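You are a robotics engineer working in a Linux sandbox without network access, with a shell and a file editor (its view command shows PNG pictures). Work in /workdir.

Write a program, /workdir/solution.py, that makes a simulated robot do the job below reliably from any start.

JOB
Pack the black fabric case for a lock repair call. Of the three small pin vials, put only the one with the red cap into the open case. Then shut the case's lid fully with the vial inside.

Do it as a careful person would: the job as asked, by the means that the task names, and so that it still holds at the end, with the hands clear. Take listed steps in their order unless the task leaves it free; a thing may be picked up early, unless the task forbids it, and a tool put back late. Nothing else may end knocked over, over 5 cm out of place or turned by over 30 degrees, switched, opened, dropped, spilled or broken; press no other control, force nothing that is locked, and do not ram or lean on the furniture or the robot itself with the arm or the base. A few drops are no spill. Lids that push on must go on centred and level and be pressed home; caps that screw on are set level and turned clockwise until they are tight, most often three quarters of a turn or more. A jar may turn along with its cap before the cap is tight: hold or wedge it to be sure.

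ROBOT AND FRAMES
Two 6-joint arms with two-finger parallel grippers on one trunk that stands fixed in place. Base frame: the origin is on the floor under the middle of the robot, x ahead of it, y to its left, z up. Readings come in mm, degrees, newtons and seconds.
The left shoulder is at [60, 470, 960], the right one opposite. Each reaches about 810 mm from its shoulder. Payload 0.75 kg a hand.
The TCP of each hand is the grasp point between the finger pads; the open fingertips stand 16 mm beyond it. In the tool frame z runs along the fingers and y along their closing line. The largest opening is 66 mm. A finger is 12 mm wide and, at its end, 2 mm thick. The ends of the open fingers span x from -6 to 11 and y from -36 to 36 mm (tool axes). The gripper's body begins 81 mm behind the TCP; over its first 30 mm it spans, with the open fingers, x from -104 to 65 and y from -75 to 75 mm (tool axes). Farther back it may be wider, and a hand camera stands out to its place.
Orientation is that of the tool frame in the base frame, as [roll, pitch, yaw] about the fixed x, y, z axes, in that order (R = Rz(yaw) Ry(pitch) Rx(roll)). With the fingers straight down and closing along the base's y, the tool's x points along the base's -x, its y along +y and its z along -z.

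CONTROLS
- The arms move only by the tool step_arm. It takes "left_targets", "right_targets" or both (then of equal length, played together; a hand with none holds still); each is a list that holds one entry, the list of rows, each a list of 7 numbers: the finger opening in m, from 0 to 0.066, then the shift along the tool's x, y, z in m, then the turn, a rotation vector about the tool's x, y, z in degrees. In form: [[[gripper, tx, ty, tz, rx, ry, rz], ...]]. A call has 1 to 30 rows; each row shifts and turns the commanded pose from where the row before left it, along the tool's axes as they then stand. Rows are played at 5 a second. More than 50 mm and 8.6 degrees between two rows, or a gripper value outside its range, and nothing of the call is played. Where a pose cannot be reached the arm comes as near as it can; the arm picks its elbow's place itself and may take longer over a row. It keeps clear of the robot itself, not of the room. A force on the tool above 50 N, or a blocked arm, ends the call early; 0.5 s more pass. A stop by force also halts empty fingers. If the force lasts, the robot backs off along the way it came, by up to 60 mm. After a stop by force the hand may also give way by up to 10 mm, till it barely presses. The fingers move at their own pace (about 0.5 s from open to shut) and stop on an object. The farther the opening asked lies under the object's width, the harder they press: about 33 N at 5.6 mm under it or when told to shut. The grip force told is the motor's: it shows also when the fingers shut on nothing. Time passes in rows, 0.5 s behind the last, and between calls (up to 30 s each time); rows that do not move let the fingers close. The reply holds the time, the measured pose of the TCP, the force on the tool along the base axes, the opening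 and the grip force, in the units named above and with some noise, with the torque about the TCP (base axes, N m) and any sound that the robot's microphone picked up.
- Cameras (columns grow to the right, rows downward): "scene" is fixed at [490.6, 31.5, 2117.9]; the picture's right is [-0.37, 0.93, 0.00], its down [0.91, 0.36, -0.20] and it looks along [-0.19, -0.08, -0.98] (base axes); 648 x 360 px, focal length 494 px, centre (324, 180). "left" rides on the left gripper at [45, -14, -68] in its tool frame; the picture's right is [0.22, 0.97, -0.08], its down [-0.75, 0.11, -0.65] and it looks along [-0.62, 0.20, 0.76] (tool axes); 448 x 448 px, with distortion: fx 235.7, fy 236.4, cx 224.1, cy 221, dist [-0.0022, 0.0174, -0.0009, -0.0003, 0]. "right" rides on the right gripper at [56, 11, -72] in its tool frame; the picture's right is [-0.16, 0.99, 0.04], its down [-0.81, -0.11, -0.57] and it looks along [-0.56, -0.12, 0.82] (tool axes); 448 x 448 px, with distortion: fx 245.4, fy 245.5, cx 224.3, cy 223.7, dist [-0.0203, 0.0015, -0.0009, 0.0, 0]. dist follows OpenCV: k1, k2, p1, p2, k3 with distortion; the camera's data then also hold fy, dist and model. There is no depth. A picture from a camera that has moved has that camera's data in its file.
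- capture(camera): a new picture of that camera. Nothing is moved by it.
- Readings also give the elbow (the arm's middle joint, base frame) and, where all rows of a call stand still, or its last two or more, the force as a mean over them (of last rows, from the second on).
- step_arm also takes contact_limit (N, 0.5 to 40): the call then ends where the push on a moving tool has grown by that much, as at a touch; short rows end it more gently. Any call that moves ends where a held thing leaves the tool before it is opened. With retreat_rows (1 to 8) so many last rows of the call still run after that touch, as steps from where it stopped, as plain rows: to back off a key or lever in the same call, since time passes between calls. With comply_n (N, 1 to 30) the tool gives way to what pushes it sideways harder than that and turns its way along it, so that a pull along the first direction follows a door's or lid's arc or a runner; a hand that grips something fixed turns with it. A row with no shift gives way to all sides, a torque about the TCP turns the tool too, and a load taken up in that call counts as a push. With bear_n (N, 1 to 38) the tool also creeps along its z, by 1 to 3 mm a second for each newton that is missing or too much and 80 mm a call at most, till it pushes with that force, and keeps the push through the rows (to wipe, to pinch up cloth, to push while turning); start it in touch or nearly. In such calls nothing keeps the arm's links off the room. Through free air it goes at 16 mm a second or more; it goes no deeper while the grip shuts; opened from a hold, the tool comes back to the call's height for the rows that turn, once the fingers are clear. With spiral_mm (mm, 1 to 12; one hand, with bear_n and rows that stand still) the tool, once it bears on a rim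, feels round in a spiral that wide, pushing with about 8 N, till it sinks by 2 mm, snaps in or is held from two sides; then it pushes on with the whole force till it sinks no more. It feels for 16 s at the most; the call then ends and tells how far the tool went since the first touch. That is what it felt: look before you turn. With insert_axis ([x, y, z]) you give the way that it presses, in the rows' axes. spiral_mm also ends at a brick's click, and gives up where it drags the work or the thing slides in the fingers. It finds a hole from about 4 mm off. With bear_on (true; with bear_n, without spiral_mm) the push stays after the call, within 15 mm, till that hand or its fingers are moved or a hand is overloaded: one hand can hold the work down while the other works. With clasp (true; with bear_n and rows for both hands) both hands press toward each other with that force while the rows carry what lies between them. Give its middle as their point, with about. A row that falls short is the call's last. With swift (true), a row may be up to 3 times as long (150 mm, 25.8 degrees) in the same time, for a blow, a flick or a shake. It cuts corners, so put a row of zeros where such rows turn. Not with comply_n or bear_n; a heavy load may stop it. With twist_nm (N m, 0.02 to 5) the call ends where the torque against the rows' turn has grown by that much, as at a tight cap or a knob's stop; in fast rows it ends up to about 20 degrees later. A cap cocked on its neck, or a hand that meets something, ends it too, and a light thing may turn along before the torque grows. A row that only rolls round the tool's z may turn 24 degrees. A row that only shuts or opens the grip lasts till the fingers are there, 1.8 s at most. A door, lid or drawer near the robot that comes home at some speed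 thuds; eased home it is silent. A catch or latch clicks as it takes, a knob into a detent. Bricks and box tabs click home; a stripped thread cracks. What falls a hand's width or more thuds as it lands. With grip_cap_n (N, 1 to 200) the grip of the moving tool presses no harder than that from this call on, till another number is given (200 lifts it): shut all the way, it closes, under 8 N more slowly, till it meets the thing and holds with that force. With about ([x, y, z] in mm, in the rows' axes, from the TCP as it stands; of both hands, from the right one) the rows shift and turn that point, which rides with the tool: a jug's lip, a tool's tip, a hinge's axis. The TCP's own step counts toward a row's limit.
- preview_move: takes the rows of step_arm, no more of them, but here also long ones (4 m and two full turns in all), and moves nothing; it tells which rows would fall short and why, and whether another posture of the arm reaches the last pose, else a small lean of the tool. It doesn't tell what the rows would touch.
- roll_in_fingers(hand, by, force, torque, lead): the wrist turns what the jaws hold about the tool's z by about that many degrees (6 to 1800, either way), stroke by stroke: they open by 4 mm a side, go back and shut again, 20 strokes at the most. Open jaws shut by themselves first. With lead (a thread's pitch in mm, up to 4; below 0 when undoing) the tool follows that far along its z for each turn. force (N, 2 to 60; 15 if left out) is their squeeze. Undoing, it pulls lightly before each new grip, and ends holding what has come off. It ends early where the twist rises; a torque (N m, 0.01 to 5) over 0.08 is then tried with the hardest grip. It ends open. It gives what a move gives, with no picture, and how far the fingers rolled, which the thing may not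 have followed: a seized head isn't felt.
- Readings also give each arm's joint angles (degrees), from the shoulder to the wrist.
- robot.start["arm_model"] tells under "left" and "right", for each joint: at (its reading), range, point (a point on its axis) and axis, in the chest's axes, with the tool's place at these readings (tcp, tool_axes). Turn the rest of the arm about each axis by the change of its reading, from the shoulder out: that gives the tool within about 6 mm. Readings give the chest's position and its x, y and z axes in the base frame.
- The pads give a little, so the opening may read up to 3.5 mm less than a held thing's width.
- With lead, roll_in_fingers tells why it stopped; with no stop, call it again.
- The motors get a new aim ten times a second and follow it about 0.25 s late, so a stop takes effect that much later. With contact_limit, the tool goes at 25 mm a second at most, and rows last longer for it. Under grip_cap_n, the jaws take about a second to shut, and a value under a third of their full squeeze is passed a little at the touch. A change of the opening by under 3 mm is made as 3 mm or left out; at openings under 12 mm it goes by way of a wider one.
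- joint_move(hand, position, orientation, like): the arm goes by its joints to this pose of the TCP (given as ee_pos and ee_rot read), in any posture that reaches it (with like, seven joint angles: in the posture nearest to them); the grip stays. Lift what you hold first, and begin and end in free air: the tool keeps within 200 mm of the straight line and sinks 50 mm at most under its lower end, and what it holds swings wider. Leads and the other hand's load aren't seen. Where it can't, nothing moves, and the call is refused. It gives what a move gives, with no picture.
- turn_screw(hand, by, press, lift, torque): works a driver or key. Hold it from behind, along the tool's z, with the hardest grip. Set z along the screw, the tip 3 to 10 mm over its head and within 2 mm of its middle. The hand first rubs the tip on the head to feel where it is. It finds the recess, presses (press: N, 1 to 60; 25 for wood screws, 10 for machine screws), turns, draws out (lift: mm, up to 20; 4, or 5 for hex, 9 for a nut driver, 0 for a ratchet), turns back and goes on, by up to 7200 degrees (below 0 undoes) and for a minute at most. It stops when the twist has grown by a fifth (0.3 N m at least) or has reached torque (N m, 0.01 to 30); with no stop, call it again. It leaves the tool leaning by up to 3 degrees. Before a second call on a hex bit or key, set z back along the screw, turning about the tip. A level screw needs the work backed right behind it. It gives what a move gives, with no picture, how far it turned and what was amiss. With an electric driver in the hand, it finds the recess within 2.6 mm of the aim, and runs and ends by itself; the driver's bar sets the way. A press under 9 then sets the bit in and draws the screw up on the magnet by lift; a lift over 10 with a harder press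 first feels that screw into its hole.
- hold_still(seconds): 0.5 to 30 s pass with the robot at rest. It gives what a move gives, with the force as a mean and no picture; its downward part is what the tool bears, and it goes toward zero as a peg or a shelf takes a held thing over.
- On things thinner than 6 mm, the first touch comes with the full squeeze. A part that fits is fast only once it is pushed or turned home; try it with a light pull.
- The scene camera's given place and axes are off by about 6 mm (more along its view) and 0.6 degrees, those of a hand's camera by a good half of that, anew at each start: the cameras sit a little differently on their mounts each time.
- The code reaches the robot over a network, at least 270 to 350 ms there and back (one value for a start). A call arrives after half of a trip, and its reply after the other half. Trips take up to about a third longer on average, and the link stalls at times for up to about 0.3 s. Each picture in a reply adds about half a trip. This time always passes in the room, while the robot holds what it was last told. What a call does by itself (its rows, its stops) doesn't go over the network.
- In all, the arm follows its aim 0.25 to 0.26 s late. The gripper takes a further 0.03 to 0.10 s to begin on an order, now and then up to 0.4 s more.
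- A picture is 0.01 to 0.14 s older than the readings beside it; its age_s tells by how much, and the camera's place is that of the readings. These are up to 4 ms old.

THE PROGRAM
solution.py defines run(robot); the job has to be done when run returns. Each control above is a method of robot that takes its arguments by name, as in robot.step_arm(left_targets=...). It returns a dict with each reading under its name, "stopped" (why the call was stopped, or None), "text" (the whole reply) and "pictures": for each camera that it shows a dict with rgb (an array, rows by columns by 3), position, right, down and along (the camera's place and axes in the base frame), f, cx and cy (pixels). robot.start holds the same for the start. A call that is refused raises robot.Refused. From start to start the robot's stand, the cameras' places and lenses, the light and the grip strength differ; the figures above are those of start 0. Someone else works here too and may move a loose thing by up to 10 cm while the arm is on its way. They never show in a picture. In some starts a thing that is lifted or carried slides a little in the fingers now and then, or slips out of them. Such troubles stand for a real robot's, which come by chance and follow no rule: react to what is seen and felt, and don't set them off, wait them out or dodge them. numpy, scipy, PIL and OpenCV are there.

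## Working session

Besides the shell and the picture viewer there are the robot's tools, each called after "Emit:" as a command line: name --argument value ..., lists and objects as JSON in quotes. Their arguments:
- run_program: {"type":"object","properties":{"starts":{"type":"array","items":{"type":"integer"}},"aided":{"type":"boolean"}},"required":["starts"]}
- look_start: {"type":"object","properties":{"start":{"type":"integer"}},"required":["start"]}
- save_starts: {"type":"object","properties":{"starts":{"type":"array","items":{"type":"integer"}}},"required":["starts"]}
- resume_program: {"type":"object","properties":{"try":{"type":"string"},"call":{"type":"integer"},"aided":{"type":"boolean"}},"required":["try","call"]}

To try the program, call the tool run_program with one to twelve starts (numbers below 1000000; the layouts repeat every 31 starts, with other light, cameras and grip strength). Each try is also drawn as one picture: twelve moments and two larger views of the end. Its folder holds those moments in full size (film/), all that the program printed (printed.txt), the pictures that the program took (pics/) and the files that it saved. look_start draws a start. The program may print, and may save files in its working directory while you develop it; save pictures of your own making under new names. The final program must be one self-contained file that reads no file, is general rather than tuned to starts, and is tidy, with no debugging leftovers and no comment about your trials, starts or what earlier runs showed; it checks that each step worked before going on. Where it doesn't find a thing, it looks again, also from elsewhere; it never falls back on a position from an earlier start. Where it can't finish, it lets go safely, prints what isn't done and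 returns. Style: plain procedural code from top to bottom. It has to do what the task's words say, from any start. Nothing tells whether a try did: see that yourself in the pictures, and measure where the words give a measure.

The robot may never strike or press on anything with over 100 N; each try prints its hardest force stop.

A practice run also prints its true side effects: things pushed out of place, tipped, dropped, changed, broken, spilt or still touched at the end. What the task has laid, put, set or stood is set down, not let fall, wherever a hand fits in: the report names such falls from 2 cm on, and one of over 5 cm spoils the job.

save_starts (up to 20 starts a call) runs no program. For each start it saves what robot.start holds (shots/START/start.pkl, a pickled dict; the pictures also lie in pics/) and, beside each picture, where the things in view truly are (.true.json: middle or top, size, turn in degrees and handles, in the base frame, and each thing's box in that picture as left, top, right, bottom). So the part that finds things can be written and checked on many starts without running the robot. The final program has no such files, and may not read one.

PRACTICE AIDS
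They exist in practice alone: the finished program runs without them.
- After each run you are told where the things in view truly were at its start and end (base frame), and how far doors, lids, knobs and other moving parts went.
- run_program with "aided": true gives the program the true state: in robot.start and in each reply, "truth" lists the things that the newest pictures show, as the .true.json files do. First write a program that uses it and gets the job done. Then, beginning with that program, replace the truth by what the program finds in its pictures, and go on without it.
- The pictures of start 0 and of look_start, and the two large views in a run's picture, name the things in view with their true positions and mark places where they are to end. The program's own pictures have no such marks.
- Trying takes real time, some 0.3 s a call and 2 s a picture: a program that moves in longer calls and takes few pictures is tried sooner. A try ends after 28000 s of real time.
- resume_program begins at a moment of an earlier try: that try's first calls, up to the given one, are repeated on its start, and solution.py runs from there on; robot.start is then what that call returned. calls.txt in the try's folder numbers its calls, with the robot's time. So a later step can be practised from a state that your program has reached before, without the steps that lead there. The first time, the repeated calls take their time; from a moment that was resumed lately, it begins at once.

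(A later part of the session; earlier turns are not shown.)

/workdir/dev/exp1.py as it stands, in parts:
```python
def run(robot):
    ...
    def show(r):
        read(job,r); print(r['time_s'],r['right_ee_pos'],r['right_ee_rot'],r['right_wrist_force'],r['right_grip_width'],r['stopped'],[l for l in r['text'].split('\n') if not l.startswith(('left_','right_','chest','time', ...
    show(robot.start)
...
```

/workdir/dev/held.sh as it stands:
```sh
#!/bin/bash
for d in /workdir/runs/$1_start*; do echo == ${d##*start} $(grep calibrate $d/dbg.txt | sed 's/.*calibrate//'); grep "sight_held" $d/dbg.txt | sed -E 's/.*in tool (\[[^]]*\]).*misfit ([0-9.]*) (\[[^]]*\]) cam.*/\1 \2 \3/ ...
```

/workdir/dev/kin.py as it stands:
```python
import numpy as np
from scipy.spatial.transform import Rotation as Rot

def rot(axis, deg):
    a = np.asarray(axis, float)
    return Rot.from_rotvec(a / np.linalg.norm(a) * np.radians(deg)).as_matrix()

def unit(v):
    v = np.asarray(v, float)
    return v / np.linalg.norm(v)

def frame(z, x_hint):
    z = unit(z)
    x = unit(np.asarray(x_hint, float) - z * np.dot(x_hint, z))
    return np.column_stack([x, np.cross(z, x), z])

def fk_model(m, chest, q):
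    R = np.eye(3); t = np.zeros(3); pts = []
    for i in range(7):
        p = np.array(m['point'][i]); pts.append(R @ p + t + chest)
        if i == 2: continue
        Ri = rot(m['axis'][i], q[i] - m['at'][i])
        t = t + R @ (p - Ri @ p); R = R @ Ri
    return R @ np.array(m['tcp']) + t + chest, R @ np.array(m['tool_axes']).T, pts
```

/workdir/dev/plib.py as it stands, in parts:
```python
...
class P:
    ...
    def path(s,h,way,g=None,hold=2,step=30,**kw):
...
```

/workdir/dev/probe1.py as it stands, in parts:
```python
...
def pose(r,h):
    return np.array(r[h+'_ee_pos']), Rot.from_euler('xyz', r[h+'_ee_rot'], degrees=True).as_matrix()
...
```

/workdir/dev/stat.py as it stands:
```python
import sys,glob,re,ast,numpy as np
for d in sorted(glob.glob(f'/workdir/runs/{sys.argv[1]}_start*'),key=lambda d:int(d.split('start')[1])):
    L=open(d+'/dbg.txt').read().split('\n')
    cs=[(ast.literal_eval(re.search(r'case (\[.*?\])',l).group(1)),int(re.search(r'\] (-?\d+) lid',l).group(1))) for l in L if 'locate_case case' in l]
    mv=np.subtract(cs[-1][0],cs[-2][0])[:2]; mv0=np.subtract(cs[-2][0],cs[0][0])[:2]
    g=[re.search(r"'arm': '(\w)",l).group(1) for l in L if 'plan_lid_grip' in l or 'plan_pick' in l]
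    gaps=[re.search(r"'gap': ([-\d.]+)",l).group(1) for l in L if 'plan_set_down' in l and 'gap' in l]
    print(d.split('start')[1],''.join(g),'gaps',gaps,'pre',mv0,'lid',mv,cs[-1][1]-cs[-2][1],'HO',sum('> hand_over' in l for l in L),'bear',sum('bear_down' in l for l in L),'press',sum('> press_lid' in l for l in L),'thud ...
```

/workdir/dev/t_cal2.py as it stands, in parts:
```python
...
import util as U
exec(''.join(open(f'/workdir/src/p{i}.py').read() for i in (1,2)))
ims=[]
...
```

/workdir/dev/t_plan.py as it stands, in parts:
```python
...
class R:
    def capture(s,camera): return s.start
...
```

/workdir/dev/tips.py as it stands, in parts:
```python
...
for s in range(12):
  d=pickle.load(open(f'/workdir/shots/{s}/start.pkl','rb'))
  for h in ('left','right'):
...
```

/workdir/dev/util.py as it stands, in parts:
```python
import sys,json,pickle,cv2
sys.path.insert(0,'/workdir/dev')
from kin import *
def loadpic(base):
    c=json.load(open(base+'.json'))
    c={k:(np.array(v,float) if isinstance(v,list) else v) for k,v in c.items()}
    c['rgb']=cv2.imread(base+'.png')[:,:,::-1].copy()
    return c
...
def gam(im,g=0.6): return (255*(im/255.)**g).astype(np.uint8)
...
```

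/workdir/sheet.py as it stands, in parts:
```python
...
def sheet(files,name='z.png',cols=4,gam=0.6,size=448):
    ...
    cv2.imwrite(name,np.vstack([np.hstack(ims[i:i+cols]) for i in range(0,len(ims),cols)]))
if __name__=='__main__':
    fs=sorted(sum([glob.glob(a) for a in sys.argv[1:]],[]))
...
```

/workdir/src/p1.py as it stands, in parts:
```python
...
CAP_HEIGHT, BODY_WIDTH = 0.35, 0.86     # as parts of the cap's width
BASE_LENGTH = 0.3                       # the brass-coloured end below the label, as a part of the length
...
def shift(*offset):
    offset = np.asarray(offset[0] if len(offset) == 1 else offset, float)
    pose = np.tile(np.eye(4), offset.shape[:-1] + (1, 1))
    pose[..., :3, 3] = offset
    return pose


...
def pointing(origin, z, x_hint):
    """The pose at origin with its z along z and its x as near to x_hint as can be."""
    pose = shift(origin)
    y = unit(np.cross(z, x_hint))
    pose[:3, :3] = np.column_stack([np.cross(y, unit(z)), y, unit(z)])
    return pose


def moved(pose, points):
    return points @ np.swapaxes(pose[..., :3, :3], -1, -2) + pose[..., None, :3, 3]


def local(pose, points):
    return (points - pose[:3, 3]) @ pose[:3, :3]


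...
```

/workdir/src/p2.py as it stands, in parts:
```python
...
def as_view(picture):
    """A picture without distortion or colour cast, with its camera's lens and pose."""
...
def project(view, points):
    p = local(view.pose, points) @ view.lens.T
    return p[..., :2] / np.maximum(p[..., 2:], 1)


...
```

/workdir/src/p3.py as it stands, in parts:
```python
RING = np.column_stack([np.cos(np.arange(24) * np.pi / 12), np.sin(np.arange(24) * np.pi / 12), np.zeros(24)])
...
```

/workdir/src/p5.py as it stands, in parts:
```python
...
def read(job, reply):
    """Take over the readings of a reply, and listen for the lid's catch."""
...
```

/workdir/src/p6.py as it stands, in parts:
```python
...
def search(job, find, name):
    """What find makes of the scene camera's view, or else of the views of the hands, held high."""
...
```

```bash
cd /workdir && python3 dev/stat.py 020; dev/held.sh 020; echo; grep -B7 -A12 SETBACK runs/020_start30/dbg.txt | sed 's/  */ /g; s/, /,/g' | cut -c1-170; echo; grep -B22 -A3 SETBACK runs/020_start22/dbg.txt | sed 's/  */ /g; s/, /,/g' | cut -c1-190
```

```text
2 lll gaps ['8.8', '9.7', '22.5'] pre [1 0] lid [ -4 -14] -11 HO 5 bear 5 press 0 thud 0 [' the vial slipped out of the fingers', ' the right arm cannot reach its aim', ' the right arm cannot reach its aim', ' the right arm cannot reach its aim']
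3 ll gaps ['39.0'] pre [-6 -1] lid [ 0 -1] 0 HO 1 bear 2 press 0 thud 0 []
17 ll gaps ['3.6', '51.3'] pre [0 0] lid [-5 -5] -6 HO 1 bear 2 press 0 thud 0 []
18 rr gaps ['49.2'] pre [1 0] lid [-4  5] -4 HO 0 bear 2 press 0 thud 0 []
22 ll gaps ['20.7', '20.7', '45.0'] pre [-1 -1] lid [-1 -4] -1 HO 2 bear 2 press 0 thud 0 [' the right hand missed the vial']
25 ll gaps ['28.2'] pre [0 1] lid [-7  1] 0 HO 1 bear 2 press 0 thud 0 []
27 ll gaps ['8.3', '45.9'] pre [0 0] lid [-6 -5] -1 HO 1 bear 2 press 0 thud 0 []
30 ll gaps ['24.0', '28.3'] pre [3 2] lid [-14  -4] 0 HO 1 bear 2 press 0 thud 0 [' the left arm is held back']
== 17 [[-0.2, 2.3, -0.4], [4.1, 1.1, -1.0]]
[8.2,12.3,85.9] 9.6 [cap,base] [2.2,-1.2,56.3] 12.4 [cap,base] [4.3,-3.9,27.5] 18.6 [cap,base] [3.7,-1.2,7.4] 24.1 [cap,base] 
== 18 [[-3.2, 5.9, 7.6], [-0.5, -1.3, 3.8]]

== 2 [[-2.7, 1.5, -1.1], [3.7, 3.1, -1.4]]
[28.6,31.0,97.5] 12.4 [cap,base] [-20.9,-37.4,100.4] 10.9 [cap,base] [34.0,38.0,93.3] 12.2 [cap,base] [-25.5,-19.2,93.6] 10.5 [cap] [-2.0,-3.8,72.2] 29.0 [cap,base] [14.9,-0.1,12.8] 13.7 [cap] [4.3,-4.6,6.7] 12.2 [base] 
== 22 [[1.2, 2.9, 2.1], [-0.7, -3.4, 1.3]]
[18.3,-18.8,133.5] 22.1 [cap,base] [-4.0,12.2,50.8] 13.8 [base] [-0.1,0.7,21.9] 17.3 [base] [2.3,-4.7,5.5] 20.6 [base] [14.9,-19.4,115.1] 12.0 [cap,base] [4.3,6.4,55.3] 18.4 [cap,base] [-2.9,1.0,29.9] 28.1 [cap,base] [2.1,-2.7,1.5] 10.4 [base] 
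== 25 [[0.8, 2.4, -2.0], [-0.7, 4.9, -2.1]]
[9.5,8.7,85.2] 1.5 [base] [12.2,-0.1,64.5] 1.6 [base] [8.9,0.8,36.3] 2.2 [base] [12.8,-0.6,12.4] 3.2 [base] 
== 27 [[-1.6, 4.1, 1.1], [-2.2, 1.3, 3.9]]
[-4.8,3.2,89.8] 8.0 [cap,base] [4.2,-1.1,57.3] 10.2 [cap,base] [6.3,0.2,26.3] 13.5 [cap,base] [4.5,0.5,5.0] 20.2 [cap,base] 
== 3 [[1.7, -2.0, -3.1], [-1.3, 0.6, 0.1]]
[8.2,2.9,111.7] 1.5 [base] [12.6,-2.3,54.5] 3.3 [base] [8.7,1.5,29.4] 6.5 [base] [12.1,0.0,6.5] 7.9 [base] 
== 30 [[-1.0, 3.3, 1.3], [-3.9, -3.7, 2.5]]
[-16.2,-9.1,122.8] 23.7 [cap,base] [6.6,3.3,47.6] 31.8 [cap,base] [5.3,0.0,28.5] 16.1 [base] [-0.4,-0.4,6.6] 21.2 [base] 

 34 72.3 move r [412.8,12.3,1100.7] lag [2,-4,-4] w 66.0 F[-18,-16,-4] 
 34 72.3 settle err [0.7,-0.9,-0.7]
 35 72.3 sight_held_vial [411,18,1099] in tool [-0.4,-0.4,6.6] axis [-0.95,0.04,0.31] size 21.1 41.8 misfit 21.2 ['base'] cam [-3.9,-3.7,2.5] true [406.0,-3.0,1101.0] [22
 36 74.4 move r [417.6,15.5,1101.8] lag [3,-4,-5] w 66.0 F[-22,-19,-7] 
 36 74.4 settle err [1.3,0.4,-1.0]
 37 76.2 move r [415.0,18.0,1101.9] lag [1,-1,-5] w 17.2 F[-22,-17,0] 
 38 77.9 move l [396.5,-12.9,1111.9] lag [1,0,-10] w 66.0 F[2,-5,6] 
 39 80.4 SETBACK the left arm is held back
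 39 80.4 > draw_back left
 40 82.4 move l [365.9,3.9,1114.7] lag [0,1,-13] w 66.0 F[-3,11,-6] 
 41 83.9 move l [365.9,3.9,1114.7] lag [0,1,-13] w 66.0 F[-3,11,-6] 
 42 86.3 move l [322.9,2.3,1140.5] lag [0,-7,-28] w 66.0 F[2,-1,-7] 
 42 86.3 > park left
 44 94.8 move l [299.1,471.2,1155.7] lag [-1,1,-2] w 66.0 F[0,0,3] 
 44 94.8 > draw_back right
 44 94.8 > pack_vial
 44 94.8 plan_set_down {'pose': [352,-40,992],'gap': 28.3,'ease': 22.1}
 44 94.8 > set_down
 46 103.4 move r [357.3,-37.0,1047.3] lag [5,3,-20] w 17.2 F[12,12,1] 
 47 103.4 check_case_unmoved case [424,0,962] 5 lid 110 fit [0.88,0.88] [([414.0,99.0,1003.0],110.0)]

 28 52.3 > hand_over
 28 52.3 plan_hand_over {'offer': [400,-65,1129],'grip': [-4,6,2],'merit': 25.0,'gap': 90.0,'ease': 26.3}
 30 62.3 move l [401.7,-65.4,1123.9] lag [1,0,-5] w 42.9 F[0,-5,7] 
 31 63.8 move r [301.9,-472.5,1159.4] lag [2,-2,2] w 66.1 F[2,-1,3] 
 33 72.5 move r [446.3,-145.1,1148.6] lag [2,-5,-3] w 66.1 F[-21,-7,-8] 
 34 72.5 sight_held_vial [397,-40,1078] in tool [18.3,-18.8,133.5] axis [-0.95,0.12,0.29] size 22.5 43.0 misfit 22.1 ['cap','base'] cam [-0.7,-3.4,1.3] true [406.0,-66.0,1119.0] [24.0,44.0] 
 35 76.1 move r [421.8,-85.9,1103.7] lag [2,-5,1] w 66.1 F[4,1,7] 
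 36 77.6 move r [421.1,-84.9,1098.1] lag [2,-5,0] w 66.1 F[5,0,6] 
 36 77.6 settle err [-0.2,0.7,-1.4]
 37 77.6 sight_held_vial [395,-40,1092] in tool [-4.0,12.2,50.8] axis [-0.96,-0.0,0.26] size 22.5 43.0 misfit 13.8 ['base'] cam [-0.7,-3.4,1.3] true [406.0,-66.0,1119.0] [24.0,44.0] tilt 60
 38 80.2 move r [407.8,-60.5,1097.4] lag [2,-5,-6] w 66.1 F[-2,-2,0] 
 39 81.8 move r [407.6,-59.3,1099.6] lag [2,-4,-9] w 66.1 F[-14,-9,-6] 
 40 83.2 move r [408.0,-58.8,1101.6] lag [3,-3,-11] w 66.1 F[-12,-7,-6] 
 40 83.2 settle err [0.5,1.3,-1.5]
 41 83.2 sight_held_vial [399,-40,1094] in tool [-0.1,0.7,21.9] axis [-0.96,0.02,0.27] size 22.5 43.0 misfit 17.3 ['base'] cam [-0.7,-3.4,1.3] true [406.0,-66.0,1119.0] [24.0,44.0] tilt 60
 42 85.5 move r [402.6,-46.9,1105.2] lag [1,-7,-5] w 66.1 F[-18,-15,-5] 
 43 87.0 move r [404.6,-43.6,1101.2] lag [2,-7,-3] w 66.1 F[-17,-15,-5] 
 43 87.0 settle err [0.7,-0.6,1.9]
 44 87.0 sight_held_vial [404,-40,1095] in tool [2.3,-4.7,5.5] axis [-0.96,0.02,0.29] size 22.5 43.0 misfit 20.6 ['base'] cam [-0.7,-3.4,1.3] true [409.0,-64.0,1117.0] [24.0,44.0] tilt 60
 45 89.1 move r [408.2,-41.0,1101.3] lag [1,-6,-1] w 66.1 F[-20,-16,-4] 
 45 89.1 settle err [-1.2,1.7,1.9]
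 46 95.4 move r [405.9,-39.2,1102.4] lag [-1,-4,0] w 28.1 F[-14,-12,-1] 
 46 95.4 SETBACK the right hand missed the vial
 46 95.4 > draw_back right
 47 97.0 move r [411.1,-42.0,1093.7] lag [4,-7,-9] w 65.4 F[-8,-9,-3] 
 48 99.5 move r [433.0,-86.6,1104.2] lag [2,0,-18] w 66.1 F[-8,-1,-7] 
```

```bash
cd /workdir && sed 's/  */ /g; s/, /,/g' runs/020_start2/dbg.txt | cut -c1-260 | sed -n '/bear_down/,$p' | head -75
```

```text
 19 36.3 bear_down l 3N [555.6,237.3,973.9] tilt 10 low 942 w 65.9 F[0,-2,10] 
 20 36.3 sight_vial [546,237,965] in tool [11.0,-1.1,6.9] axis [-0.03,1.0,-0.09] size 21.5 41.2 misfit 8.7 [] cam [-2.7,1.5,-1.1] true [546.0,243.0,966.0] [23.0,43.0] tilt 90
 21 38.3 move l [553.4,238.8,986.7] lag [-2,0,-7] w 65.9 F[-20,10,-7] 
 22 39.8 move l [552.4,236.6,986.5] lag [1,0,-7] w 65.9 F[8,-4,6] 
 22 39.8 settle err [3.0,0.2,-0.3]
 24 45.5 bear_down l 3N [552.4,236.8,974.0] tilt 10 low 945 w 65.9 F[12,-7,18] 
 25 45.5 sight_vial [546,236,965] in tool [7.8,-0.5,7.4] axis [-0.04,0.99,-0.1] size 21.6 41.2 misfit 9.5 [] cam [-2.7,1.5,-1.1] true [546.0,243.0,966.0] [23.0,43.0] tilt 90
 26 47.8 move l [553.2,240.8,973.1] lag [2,4,-1] w 42.1 F[-4,4,10] 
 27 50.8 move l [540.2,236.5,1020.8] lag [2,0,-27] w 41.9 F[-4,2,-8] 
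 27 50.8 plan_set_down {'pose': [490,-57,977],'gap': 8.8,'ease': 18.2}
 27 50.8 > hand_over
 27 50.8 plan_hand_over {'offer': [477,-57,1107],'grip': [-2,7,2],'merit': 24.8,'gap': 61.3,'ease': 22.7}
 28 54.7 SETBACK the vial slipped out of the fingers
 28 54.7 > draw_back left
 29 56.5 move l [540.4,300.4,1108.1] lag [0,0,0] w 65.6 F[0,0,1] stopped in row 9 (left hand): the held thing left the tool; the commanded pose is now the measured one
 29 56.5 > park left
 31 65.0 move l [304.1,471.7,1155.8] lag [4,2,-2] w 65.6 F[11,-1,8] 
 31 65.0 > draw_back right
 31 65.0 > pack_vial
 32 65.0 locate_case case [567,-53,947] -4 lid 102 fit [1.35,1.35] [([585.0,47.0,997.0],101.6)]
 34 65.0 locate_vials vial [467,330,958] [0.81,0.59,-0.01] true [478.0,329.0,966.0] [23.0,43.0] tilt 90 others [[598,328,962],[653,236,962]]
 34 65.0 > pick
 34 65.0 plan_pick {'arm': 'left','grip': [6,4,0],'pose': [470,326,964],'start': [470,326,1039],'gap': 13.8,'worth': 67.5,'ease': 33.2}
 34 65.0 > park right
 35 68.4 move l [304.1,471.7,1155.8] lag [4,2,-2] w 65.6 F[12,-1,7] 
 37 77.0 move l [467.6,328.0,1042.1] lag [-2,2,3] w 65.6 F[-15,6,-5] 
 38 77.0 sight_vial [486,333,964] in tool [-6.4,17.6,78.0] axis [0.03,1.0,-0.09] size 22.1 41.6 misfit 5.1 [] cam [-2.7,1.5,-1.1] true [478.0,329.0,966.0] [23.0,43.0] tilt 90
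 39 79.5 move l [489.0,326.8,1009.5] lag [-2,0,5] w 65.6 F[-9,2,-1] 
 39 79.5 settle err [0.3,-2.5,1.4]
 40 79.5 sight_vial [483,331,963] in tool [7.3,-2.8,46.7] axis [0.02,1.0,-0.09] size 22.0 41.3 misfit 5.4 [] cam [-2.7,1.5,-1.1] true [478.0,329.0,966.0] [23.0,43.0] tilt 90
 41 81.8 move l [488.5,326.9,990.4] lag [1,-1,6] w 65.6 F[3,-2,6] 
 41 81.8 settle err [3.0,-0.3,1.7]
 43 87.4 bear_down l 3N [488.8,327.2,972.5] tilt 1 low 943 w 65.6 F[4,-1,9] 
 44 87.4 sight_vial [479,329,965] in tool [7.8,-7.0,7.5] axis [-0.0,1.0,-0.07] size 20.9 40.4 misfit 6.7 [] cam [-2.7,1.5,-1.1] true [478.0,329.0,966.0] [23.0,43.0] tilt 90
 45 89.4 move l [486.6,327.7,981.7] lag [0,0,-11] w 65.6 F[-11,3,-6] 
 46 90.8 move l [485.0,326.1,981.8] lag [3,0,-15] w 65.6 F[10,-3,0] 
 47 92.2 move l [482.0,324.8,982.8] lag [4,0,-18] w 65.6 F[17,-5,1] 
 47 92.2 settle err [0.6,-0.9,-3.0]
 49 97.9 bear_down l 3N [480.0,325.8,975.0] tilt 0 low 945 w 65.9 F[13,-3,9] 
 50 97.9 sight_vial [478,330,967] in tool [4.4,0.7,7.9] axis [0.01,1.0,-0.09] size 20.5 39.7 misfit 7.8 [] cam [-2.7,1.5,-1.1] true [478.0,329.0,966.0] [23.0,43.0] tilt 90
 51 100.2 move l [479.3,324.2,975.5] lag [1,-1,1] w 42.7 F[9,-5,5] 
 52 103.0 move l [479.4,324.9,1040.5] lag [1,0,-9] w 42.7 F[-3,1,-8] 
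 52 103.0 plan_set_down {'pose': [485,-54,970],'gap': 9.7,'ease': 3.8}
 52 103.0 > hand_over
 52 103.0 plan_hand_over {'offer': [477,-57,1107],'grip': [-2,6,-4],'merit': 26.0,'gap': 75.0,'ease': 17.5}
 54 111.8 move l [476.1,-56.1,1112.0] lag [-1,1,5] w 41.6 F[-2,5,2] 
 55 113.3 move r [301.0,-470.6,1161.1] lag [1,-1,3] w 65.9 F[0,-1,0] 
 57 122.0 move r [499.8,-134.5,1153.8] lag [3,-1,4] w 65.9 F[-10,-4,-2] 
 58 122.0 sight_held_vial [516,-33,1126] in tool [28.6,31.0,97.5] axis [1.0,0.06,0.06] size 20.5 39.7 misfit 12.4 ['cap','base'] cam [3.7,3.1,-1.4] true [516.0,-20.0,1099.0] [23.0,43.0] tilt 33
 59 124.6 SETBACK the right arm cannot reach its aim
 59 124.6 > draw_back right
 60 126.1 move r [520.6,-91.3,1148.5] lag [0,0,0] w 65.9 F[-6,-2,1] right hand out of reach,approached as far as the arm can: row 6 (row 6: the arm is stretched; short by 8.0 mm and 0.0 degrees)
 60 126.1 > park right
 62 134.7 move r [304.2,-469.3,1153.8] lag [4,1,-4] w 65.9 F[12,1,8] 
 62 134.7 > draw_back left
 62 134.7 > pack_vial
 62 134.7 plan_set_down None
 62 134.7 > hand_over
 62 134.7 plan_hand_over {'offer': [477,-57,1107],'grip': [-2,6,4],'merit': 26.0,'gap': 94.5,'ease': 14.2}
 64 143.5 move l [475.2,-56.8,1111.2] lag [-2,0,4] w 41.6 F[2,-5,4] 
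 65 145.0 move r [304.1,-469.3,1153.8] lag [4,1,-4] w 65.9 F[12,1,8] 
 67 153.7 move r [495.4,-131.4,1155.0] lag [-1,-2,-2] w 65.9 F[-22,-9,-9] 
 68 153.7 sight_held_vial [517,-30,1120] in tool [-20.9,-37.4,100.4] axis [-0.99,-0.03,-0.11] size 20.5 39.7 misfit 10.9 ['cap','base'] cam [3.7,3.1,-1.4] true [515.0,-21.0,1099.0] [23.0,43.0] tilt 33
 69 156.2 SETBACK the right arm cannot reach its aim
 69 156.2 > draw_back right
 70 157.6 move r [517.9,-89.5,1153.0] lag [0,0,0] w 65.9 F[-11,-4,-2] right hand out of reach,approached as far as the arm can: row 6 (row 6: the arm is stretched; short by 8.0 mm and 0.0 degrees)
 70 157.6 > park right
 72 166.1 move r [303.8,-469.7,1152.5] lag [4,0,-6] w 65.9 F[10,-1,5] 
 72 166.1 > draw_back left
 72 166.1 > pack_vial
 72 166.1 plan_set_down None
 72 166.1 > hand_over
 72 166.1 plan_hand_over {'offer': [477,-57,1107],'grip': [-2,6,-4],'merit': 26.0,'gap': 75.0,'ease': 17.5}
 74 174.9 move l [475.2,-56.4,1104.0] lag [-2,1,-3] w 41.6 F[0,1,0] 
 75 176.3 move r [303.7,-469.7,1152.5] lag [4,0,-6] w 65.9 F[10,0,5] 
```

```bash
cd /workdir && python3 - <<'EOF'
import glob,sheet
fs=sorted(glob.glob('runs/020_start22/pics/*_right.png'))[2:]+sorted(glob.glob('runs/020_start30/pics/*_right.png'))[2:]
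sheet.sheet(fs,'z.png',cols=4,size=380)
EOF
sed -n '36,44p' runs/020_start30/calls.txt | cut -c1-200; ls runs/020_start30 runs/020_start30/film | tr '\n' ' '
```

```text
36 74.4 s step_arm
37 76.2 s step_arm
38 77.9 s step_arm
39 80.4 s step_arm
40 82.4 s step_arm
41 83.9 s step_arm
42 86.3 s step_arm
43 93.6 s step_arm
44 94.8 s step_arm
runs/020_start30: calls.txt dbg.txt film film.png pics printed.txt solution.py  runs/020_start30/film: 00_0s.png 01_14s.png 02_25s.png 03_42s.png 04_68s.png 05_94s.png 06_112s.png 07_133s.png 08_144s.png 09_163s.png 10_176s.png 11_197s.png 
```

View /workdir/z.png

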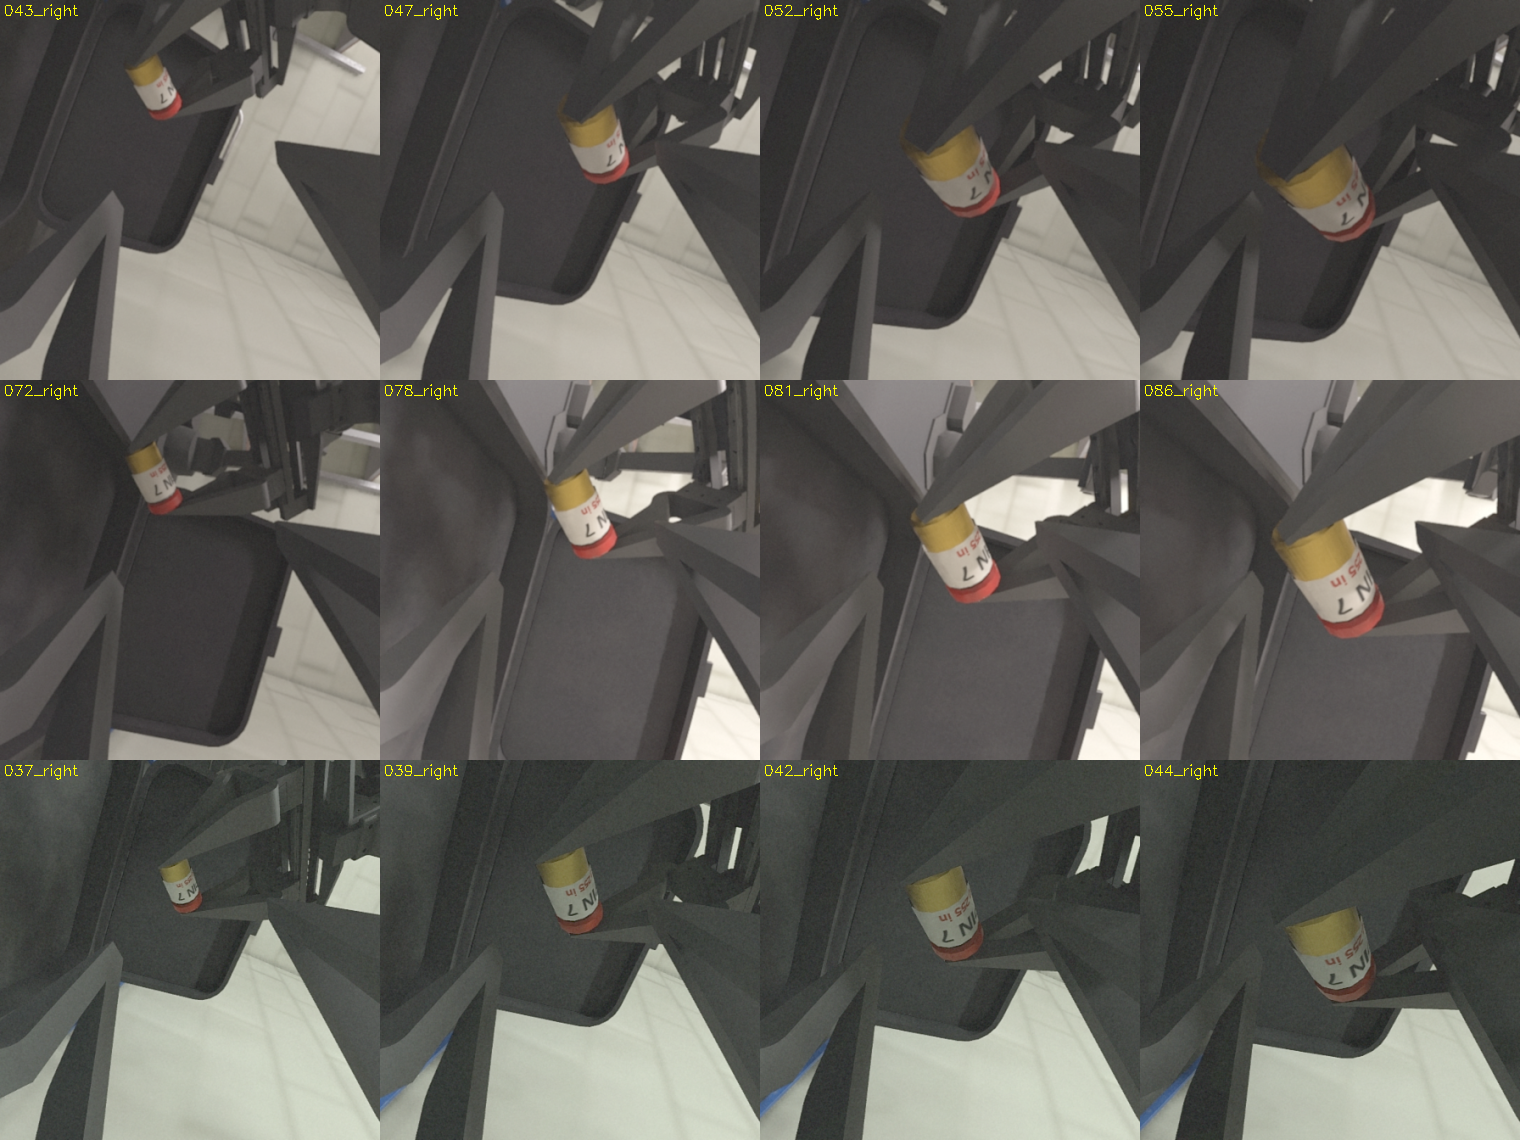

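```bash
cd /workdir && cat > solution.py <<'EOF'
def show(r):
    print([r[k] for k in ('left_ee_pos','left_ee_rot','left_wrist_force','left_joint angles','right_ee_pos','right_wrist_force')])
def run(robot):
    show(robot.start)
    for k in range(5):
        r=robot.step_arm(left_targets=[[[0.066,0,0,-0.014,0,0,0]]+[[0.066,0,0,0,0,0,0]]*2]); show(r)
        if k in (0,2,4): robot.capture(camera='left'); robot.capture(camera='right')
EOF
```

```text
(no output)
```

Emit:
resume_program --try "020_start30" --call 38 --aided true

```text
start 30: the program ran to its end; ended at 88 s after 11 calls; force stops 0; side effects: vial is still touched; picture: runs/021_start30/film.png
truly, at the start (base frame, mm): pin vial middle [346.0, 287.0, 971.0], turned 5.0 degrees; programmer case top [423.0, 1.0, 973.0], turned 5.0 degrees; programmer case lid middle [409.0, 156.0, 1087.0], turned to 110.0 degrees (shut 0.0, open 110.0); pin vial middle [398.0, 382.0, 971.0], turned 5.0 degrees; pin vial middle [466.0, 298.0, 971.0], turned 5.0 degrees
truly, at the end (base frame, mm): pin vial middle [392.0, 15.0, 1105.0], turned -23.0 degrees; programmer case top [423.0, 1.0, 973.0], turned 5.0 degrees; programmer case lid middle [409.0, 156.0, 1087.0], turned to 110.0 degrees (shut 0.0, open 110.0); programmer case middle [423.0, 1.0, 982.0], turned 5.0 degrees; top tool cabinet drawer middle [385.0, 98.0, 873.0], slid to 0.0 (shut 0.0, open 375.0); pin vial middle [466.0, 298.0, 971.0], turned 5.0 degrees; pin vial middle [398.0, 382.0, 971.0], turned 5.0 degrees
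truly, parts that move: programmer case lid turns from 0 (shut) to 110 (open) degrees: 110 at the start, 110 to 110 on the way, 110 at the end; top tool cabinet drawer slides from 0 (shut) to 375 (open) mm: 0 at the start, 0 to 0 on the way, 0 at the end; second tool cabinet drawer slides from 0 (shut) to 375 (open) mm: 0 at the start, 0 to 0 on the way, 0 at the end; third tool cabinet drawer slides from 0 (shut) to 375 (open) mm: 0 at the start, 0 to 0 on the way, 0 at the end; fourth tool cabinet drawer slides from 0 (shut) to 375 (open) mm: 0 at the start, 0 to 0 on the way, 0 at the end
[[396.5, -13.0, 1112.0], [148.4, 41.3, 122.3], [1.2, -4.7, 5.6], [67.0, 25.8, 0.0, 57.3, -41.3, 67.1, 27.7], [415.0, 17.9, 1101.4], [-18.3, -14.0, 0.2]]
[[391.2, -12.5, 1107.3], [147.7, 40.0, 121.8], [12.1, -19.2, 6.5], [67.7, 25.9, 0.0, 57.9, -41.7, 68.0, 27.6], [414.2, 19.3, 1099.9], [-20.9, -14.9, -0.3]]
[[382.9, -7.9, 1110.2], [147.5, 39.1, 122.1], [8.5, -10.3, -2.3], [68.4, 24.9, 0.0, 58.6, -41.8, 69.7, 27.7], [410.4, 21.6, 1101.0], [-15.2, -9.1, -0.1]]
[[378.3, -4.5, 1111.5], [147.5, 38.2, 122.7], [17.4, -22.1, 0.4], [68.9, 24.6, 0.0, 58.5, -41.8, 71.3, 27.6], [405.5, 25.4, 1102.5], [-14.7, -6.1, -0.4]]
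[[373.3, -1.5, 1113.5], [147.2, 37.5, 123.1], [19.7, -17.2, -4.9], [69.4, 24.3, 0.0, 58.4, -42.0, 72.9, 27.7], [400.3, 28.1, 1104.5], [-14.7, -2.7, 0.7]]
[[368.3, 0.9, 1114.5], [146.6, 36.8, 123.2], [30.2, -34.3, -0.1], [70.1, 24.0, 0.0, 58.6, -42.6, 74.2, 28.0], [395.1, 30.9, 1106.0], [-14.9, -2.0, 1.0]]
```

```bash
cd /workdir && python3 - <<'EOF'
import glob,sheet
fs=sorted(glob.glob('runs/021_start30/pics/*_left.png'))[-3:]+sorted(glob.glob('runs/021_start30/pics/*_right.png'))[-3:]
sheet.sheet(fs,'z.png',cols=3,size=520,gam=0.45)
EOF
```

```text
(no output)
```

View /workdir/z.png

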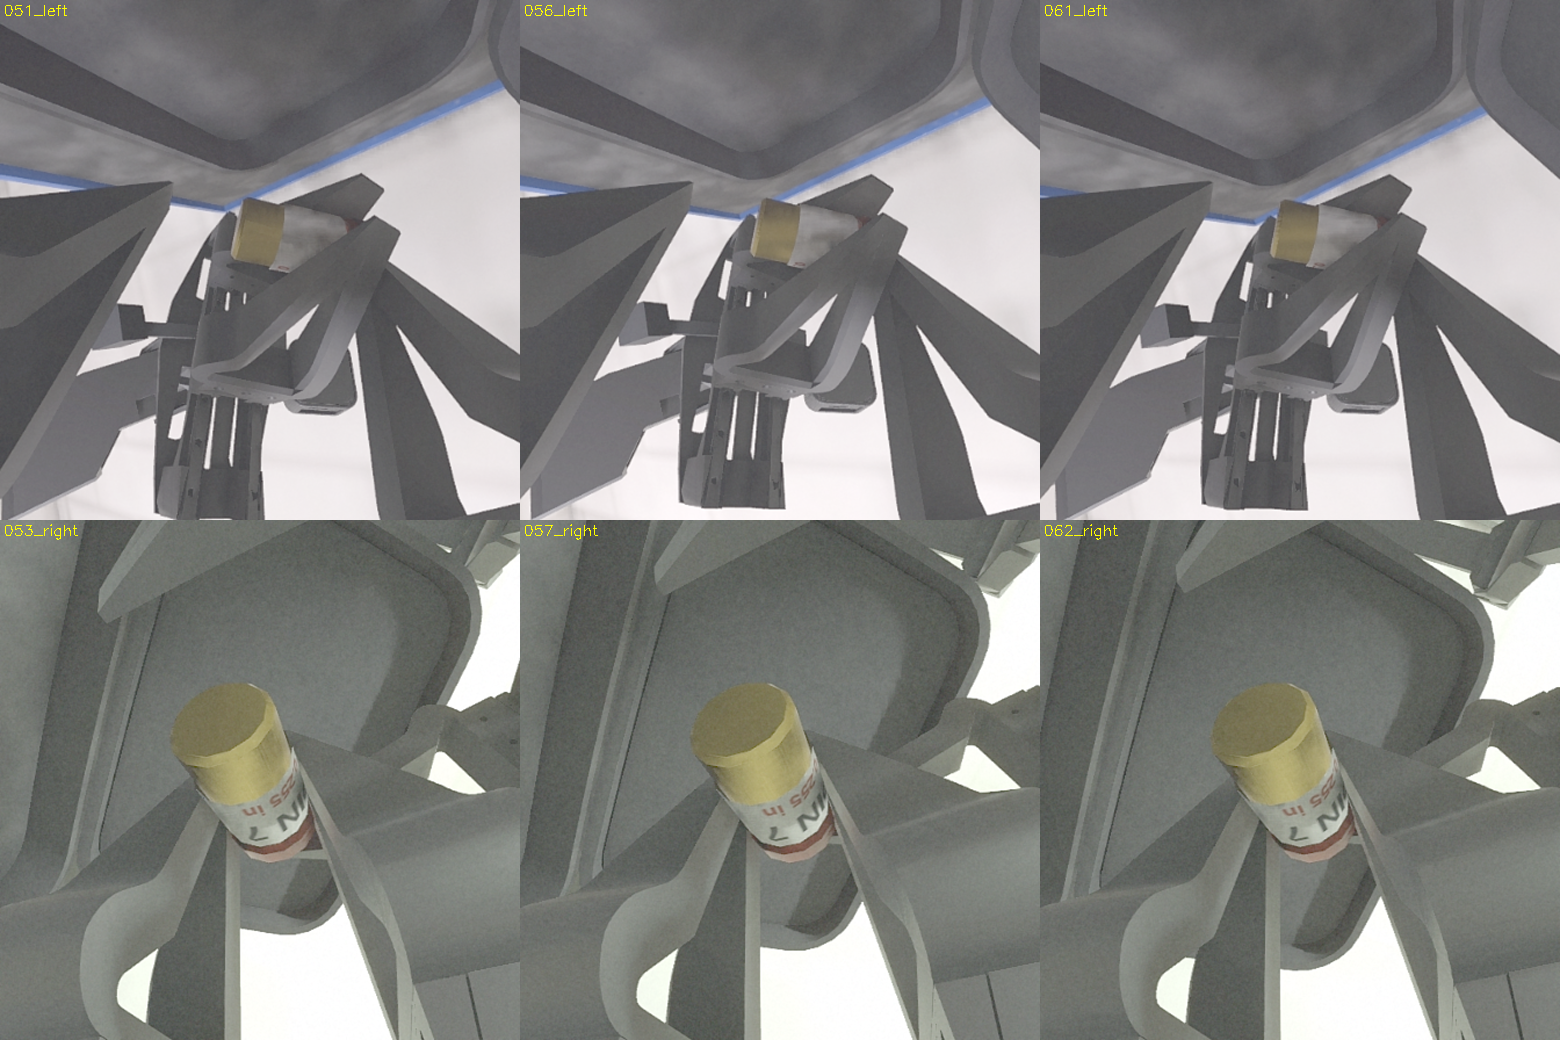

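```bash
cd /workdir && cat > dev/t_held2.py <<'EOF'
import sys,glob,pickle,re,ast; sys.path.insert(0,'/workdir/dev')
import util as U
exec(''.join(open(f'/workdir/src/p{i}.py').read() for i in (1,2,3)))
def cases(pattern):
    for d in sorted(glob.glob('/workdir/runs/'+pattern)):
        s=int(d.split('start')[1]); T=open(d+'/dbg.txt').read().split('\n')
        L=[l for l in T if 'sight_held_vial' in l]
        fs=sorted(glob.glob(d+'/pics/*_right.png'))
        if not L or len(fs)<2: continue
        v0=as_view(U.loadpic(fs[0][:-4]))
        st=pickle.load(open(f'/workdir/shots/{s}/start.pkl','rb'))
        P=shift(st['right_ee_pos']); P[:3,:3]=Rotation.from_euler('xyz',st['right_ee_rot'],degrees=True).as_matrix()
        cam=np.linalg.inv(P)@v0.pose
        for l,f in zip(L,fs[-len(L):]):
            g=lambda k:np.array(ast.literal_eval(re.search(k+r' (\[.*?\])',l).group(1)),float)
            view=as_view(U.loadpic(f[:-4])); view.pose=shift(g('cam'))@cam
            w,ln=map(float,re.search(r'size (\S+) (\S+)',l).groups())
            gw=[float(re.search(r' w (\S+)',x).group(1)) for x in T[:T.index(l)] if 'move l' in x][-1]
            yield s,view,SimpleNamespace(pose=pointing(g('in tool'),g('axis'),Y),width=w,length=ln),gw
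def draw(view,vials,size=300):
    im=np.ascontiguousarray(U.gam(np.clip(view.rgb,0,255),0.5)[:,:,::-1]); im=cv2.resize(im,None,fx=2,fy=2)
    for vial,col in zip(vials,((0,0,255),(0,255,0))):
        for width,z in ((1,vial.length/2),(1,vial.length/2-CAP_HEIGHT*vial.width),(BODY_WIDTH,(BASE_LENGTH-.5)*vial.length),(BODY_WIDTH,-vial.length/2)):
            cv2.polylines(im,[(2*project(view,moved(vial.pose,RING*width*vial.width/2+z*Z))+.5).round().astype(np.int32)],True,col,1)
    c=(2*project(view,vials[0].pose[:3,3])).astype(int); r=int(2*245*36/local(view.pose,vials[0].pose[:3,3])[2])
    return cv2.resize(cv2.getRectSubPix(im,(2*r,2*r),tuple(map(float,c))),(size,size),interpolation=cv2.INTER_AREA)
if __name__=='__main__':
    ims=[]
    for pat in sys.argv[1:]:
      for s,view,g,gw in cases(pat):
        ims.append(draw(view,[g],380))
    while len(ims)%4: ims.append(ims[0]*0)
    cv2.imwrite('/workdir/z.png',np.vstack([np.hstack(ims[i:i+4]) for i in range(0,len(ims),4)]))
EOF
python3 dev/t_held2.py 020_start22 020_start30 020_start27
```

```text
(no output)
```

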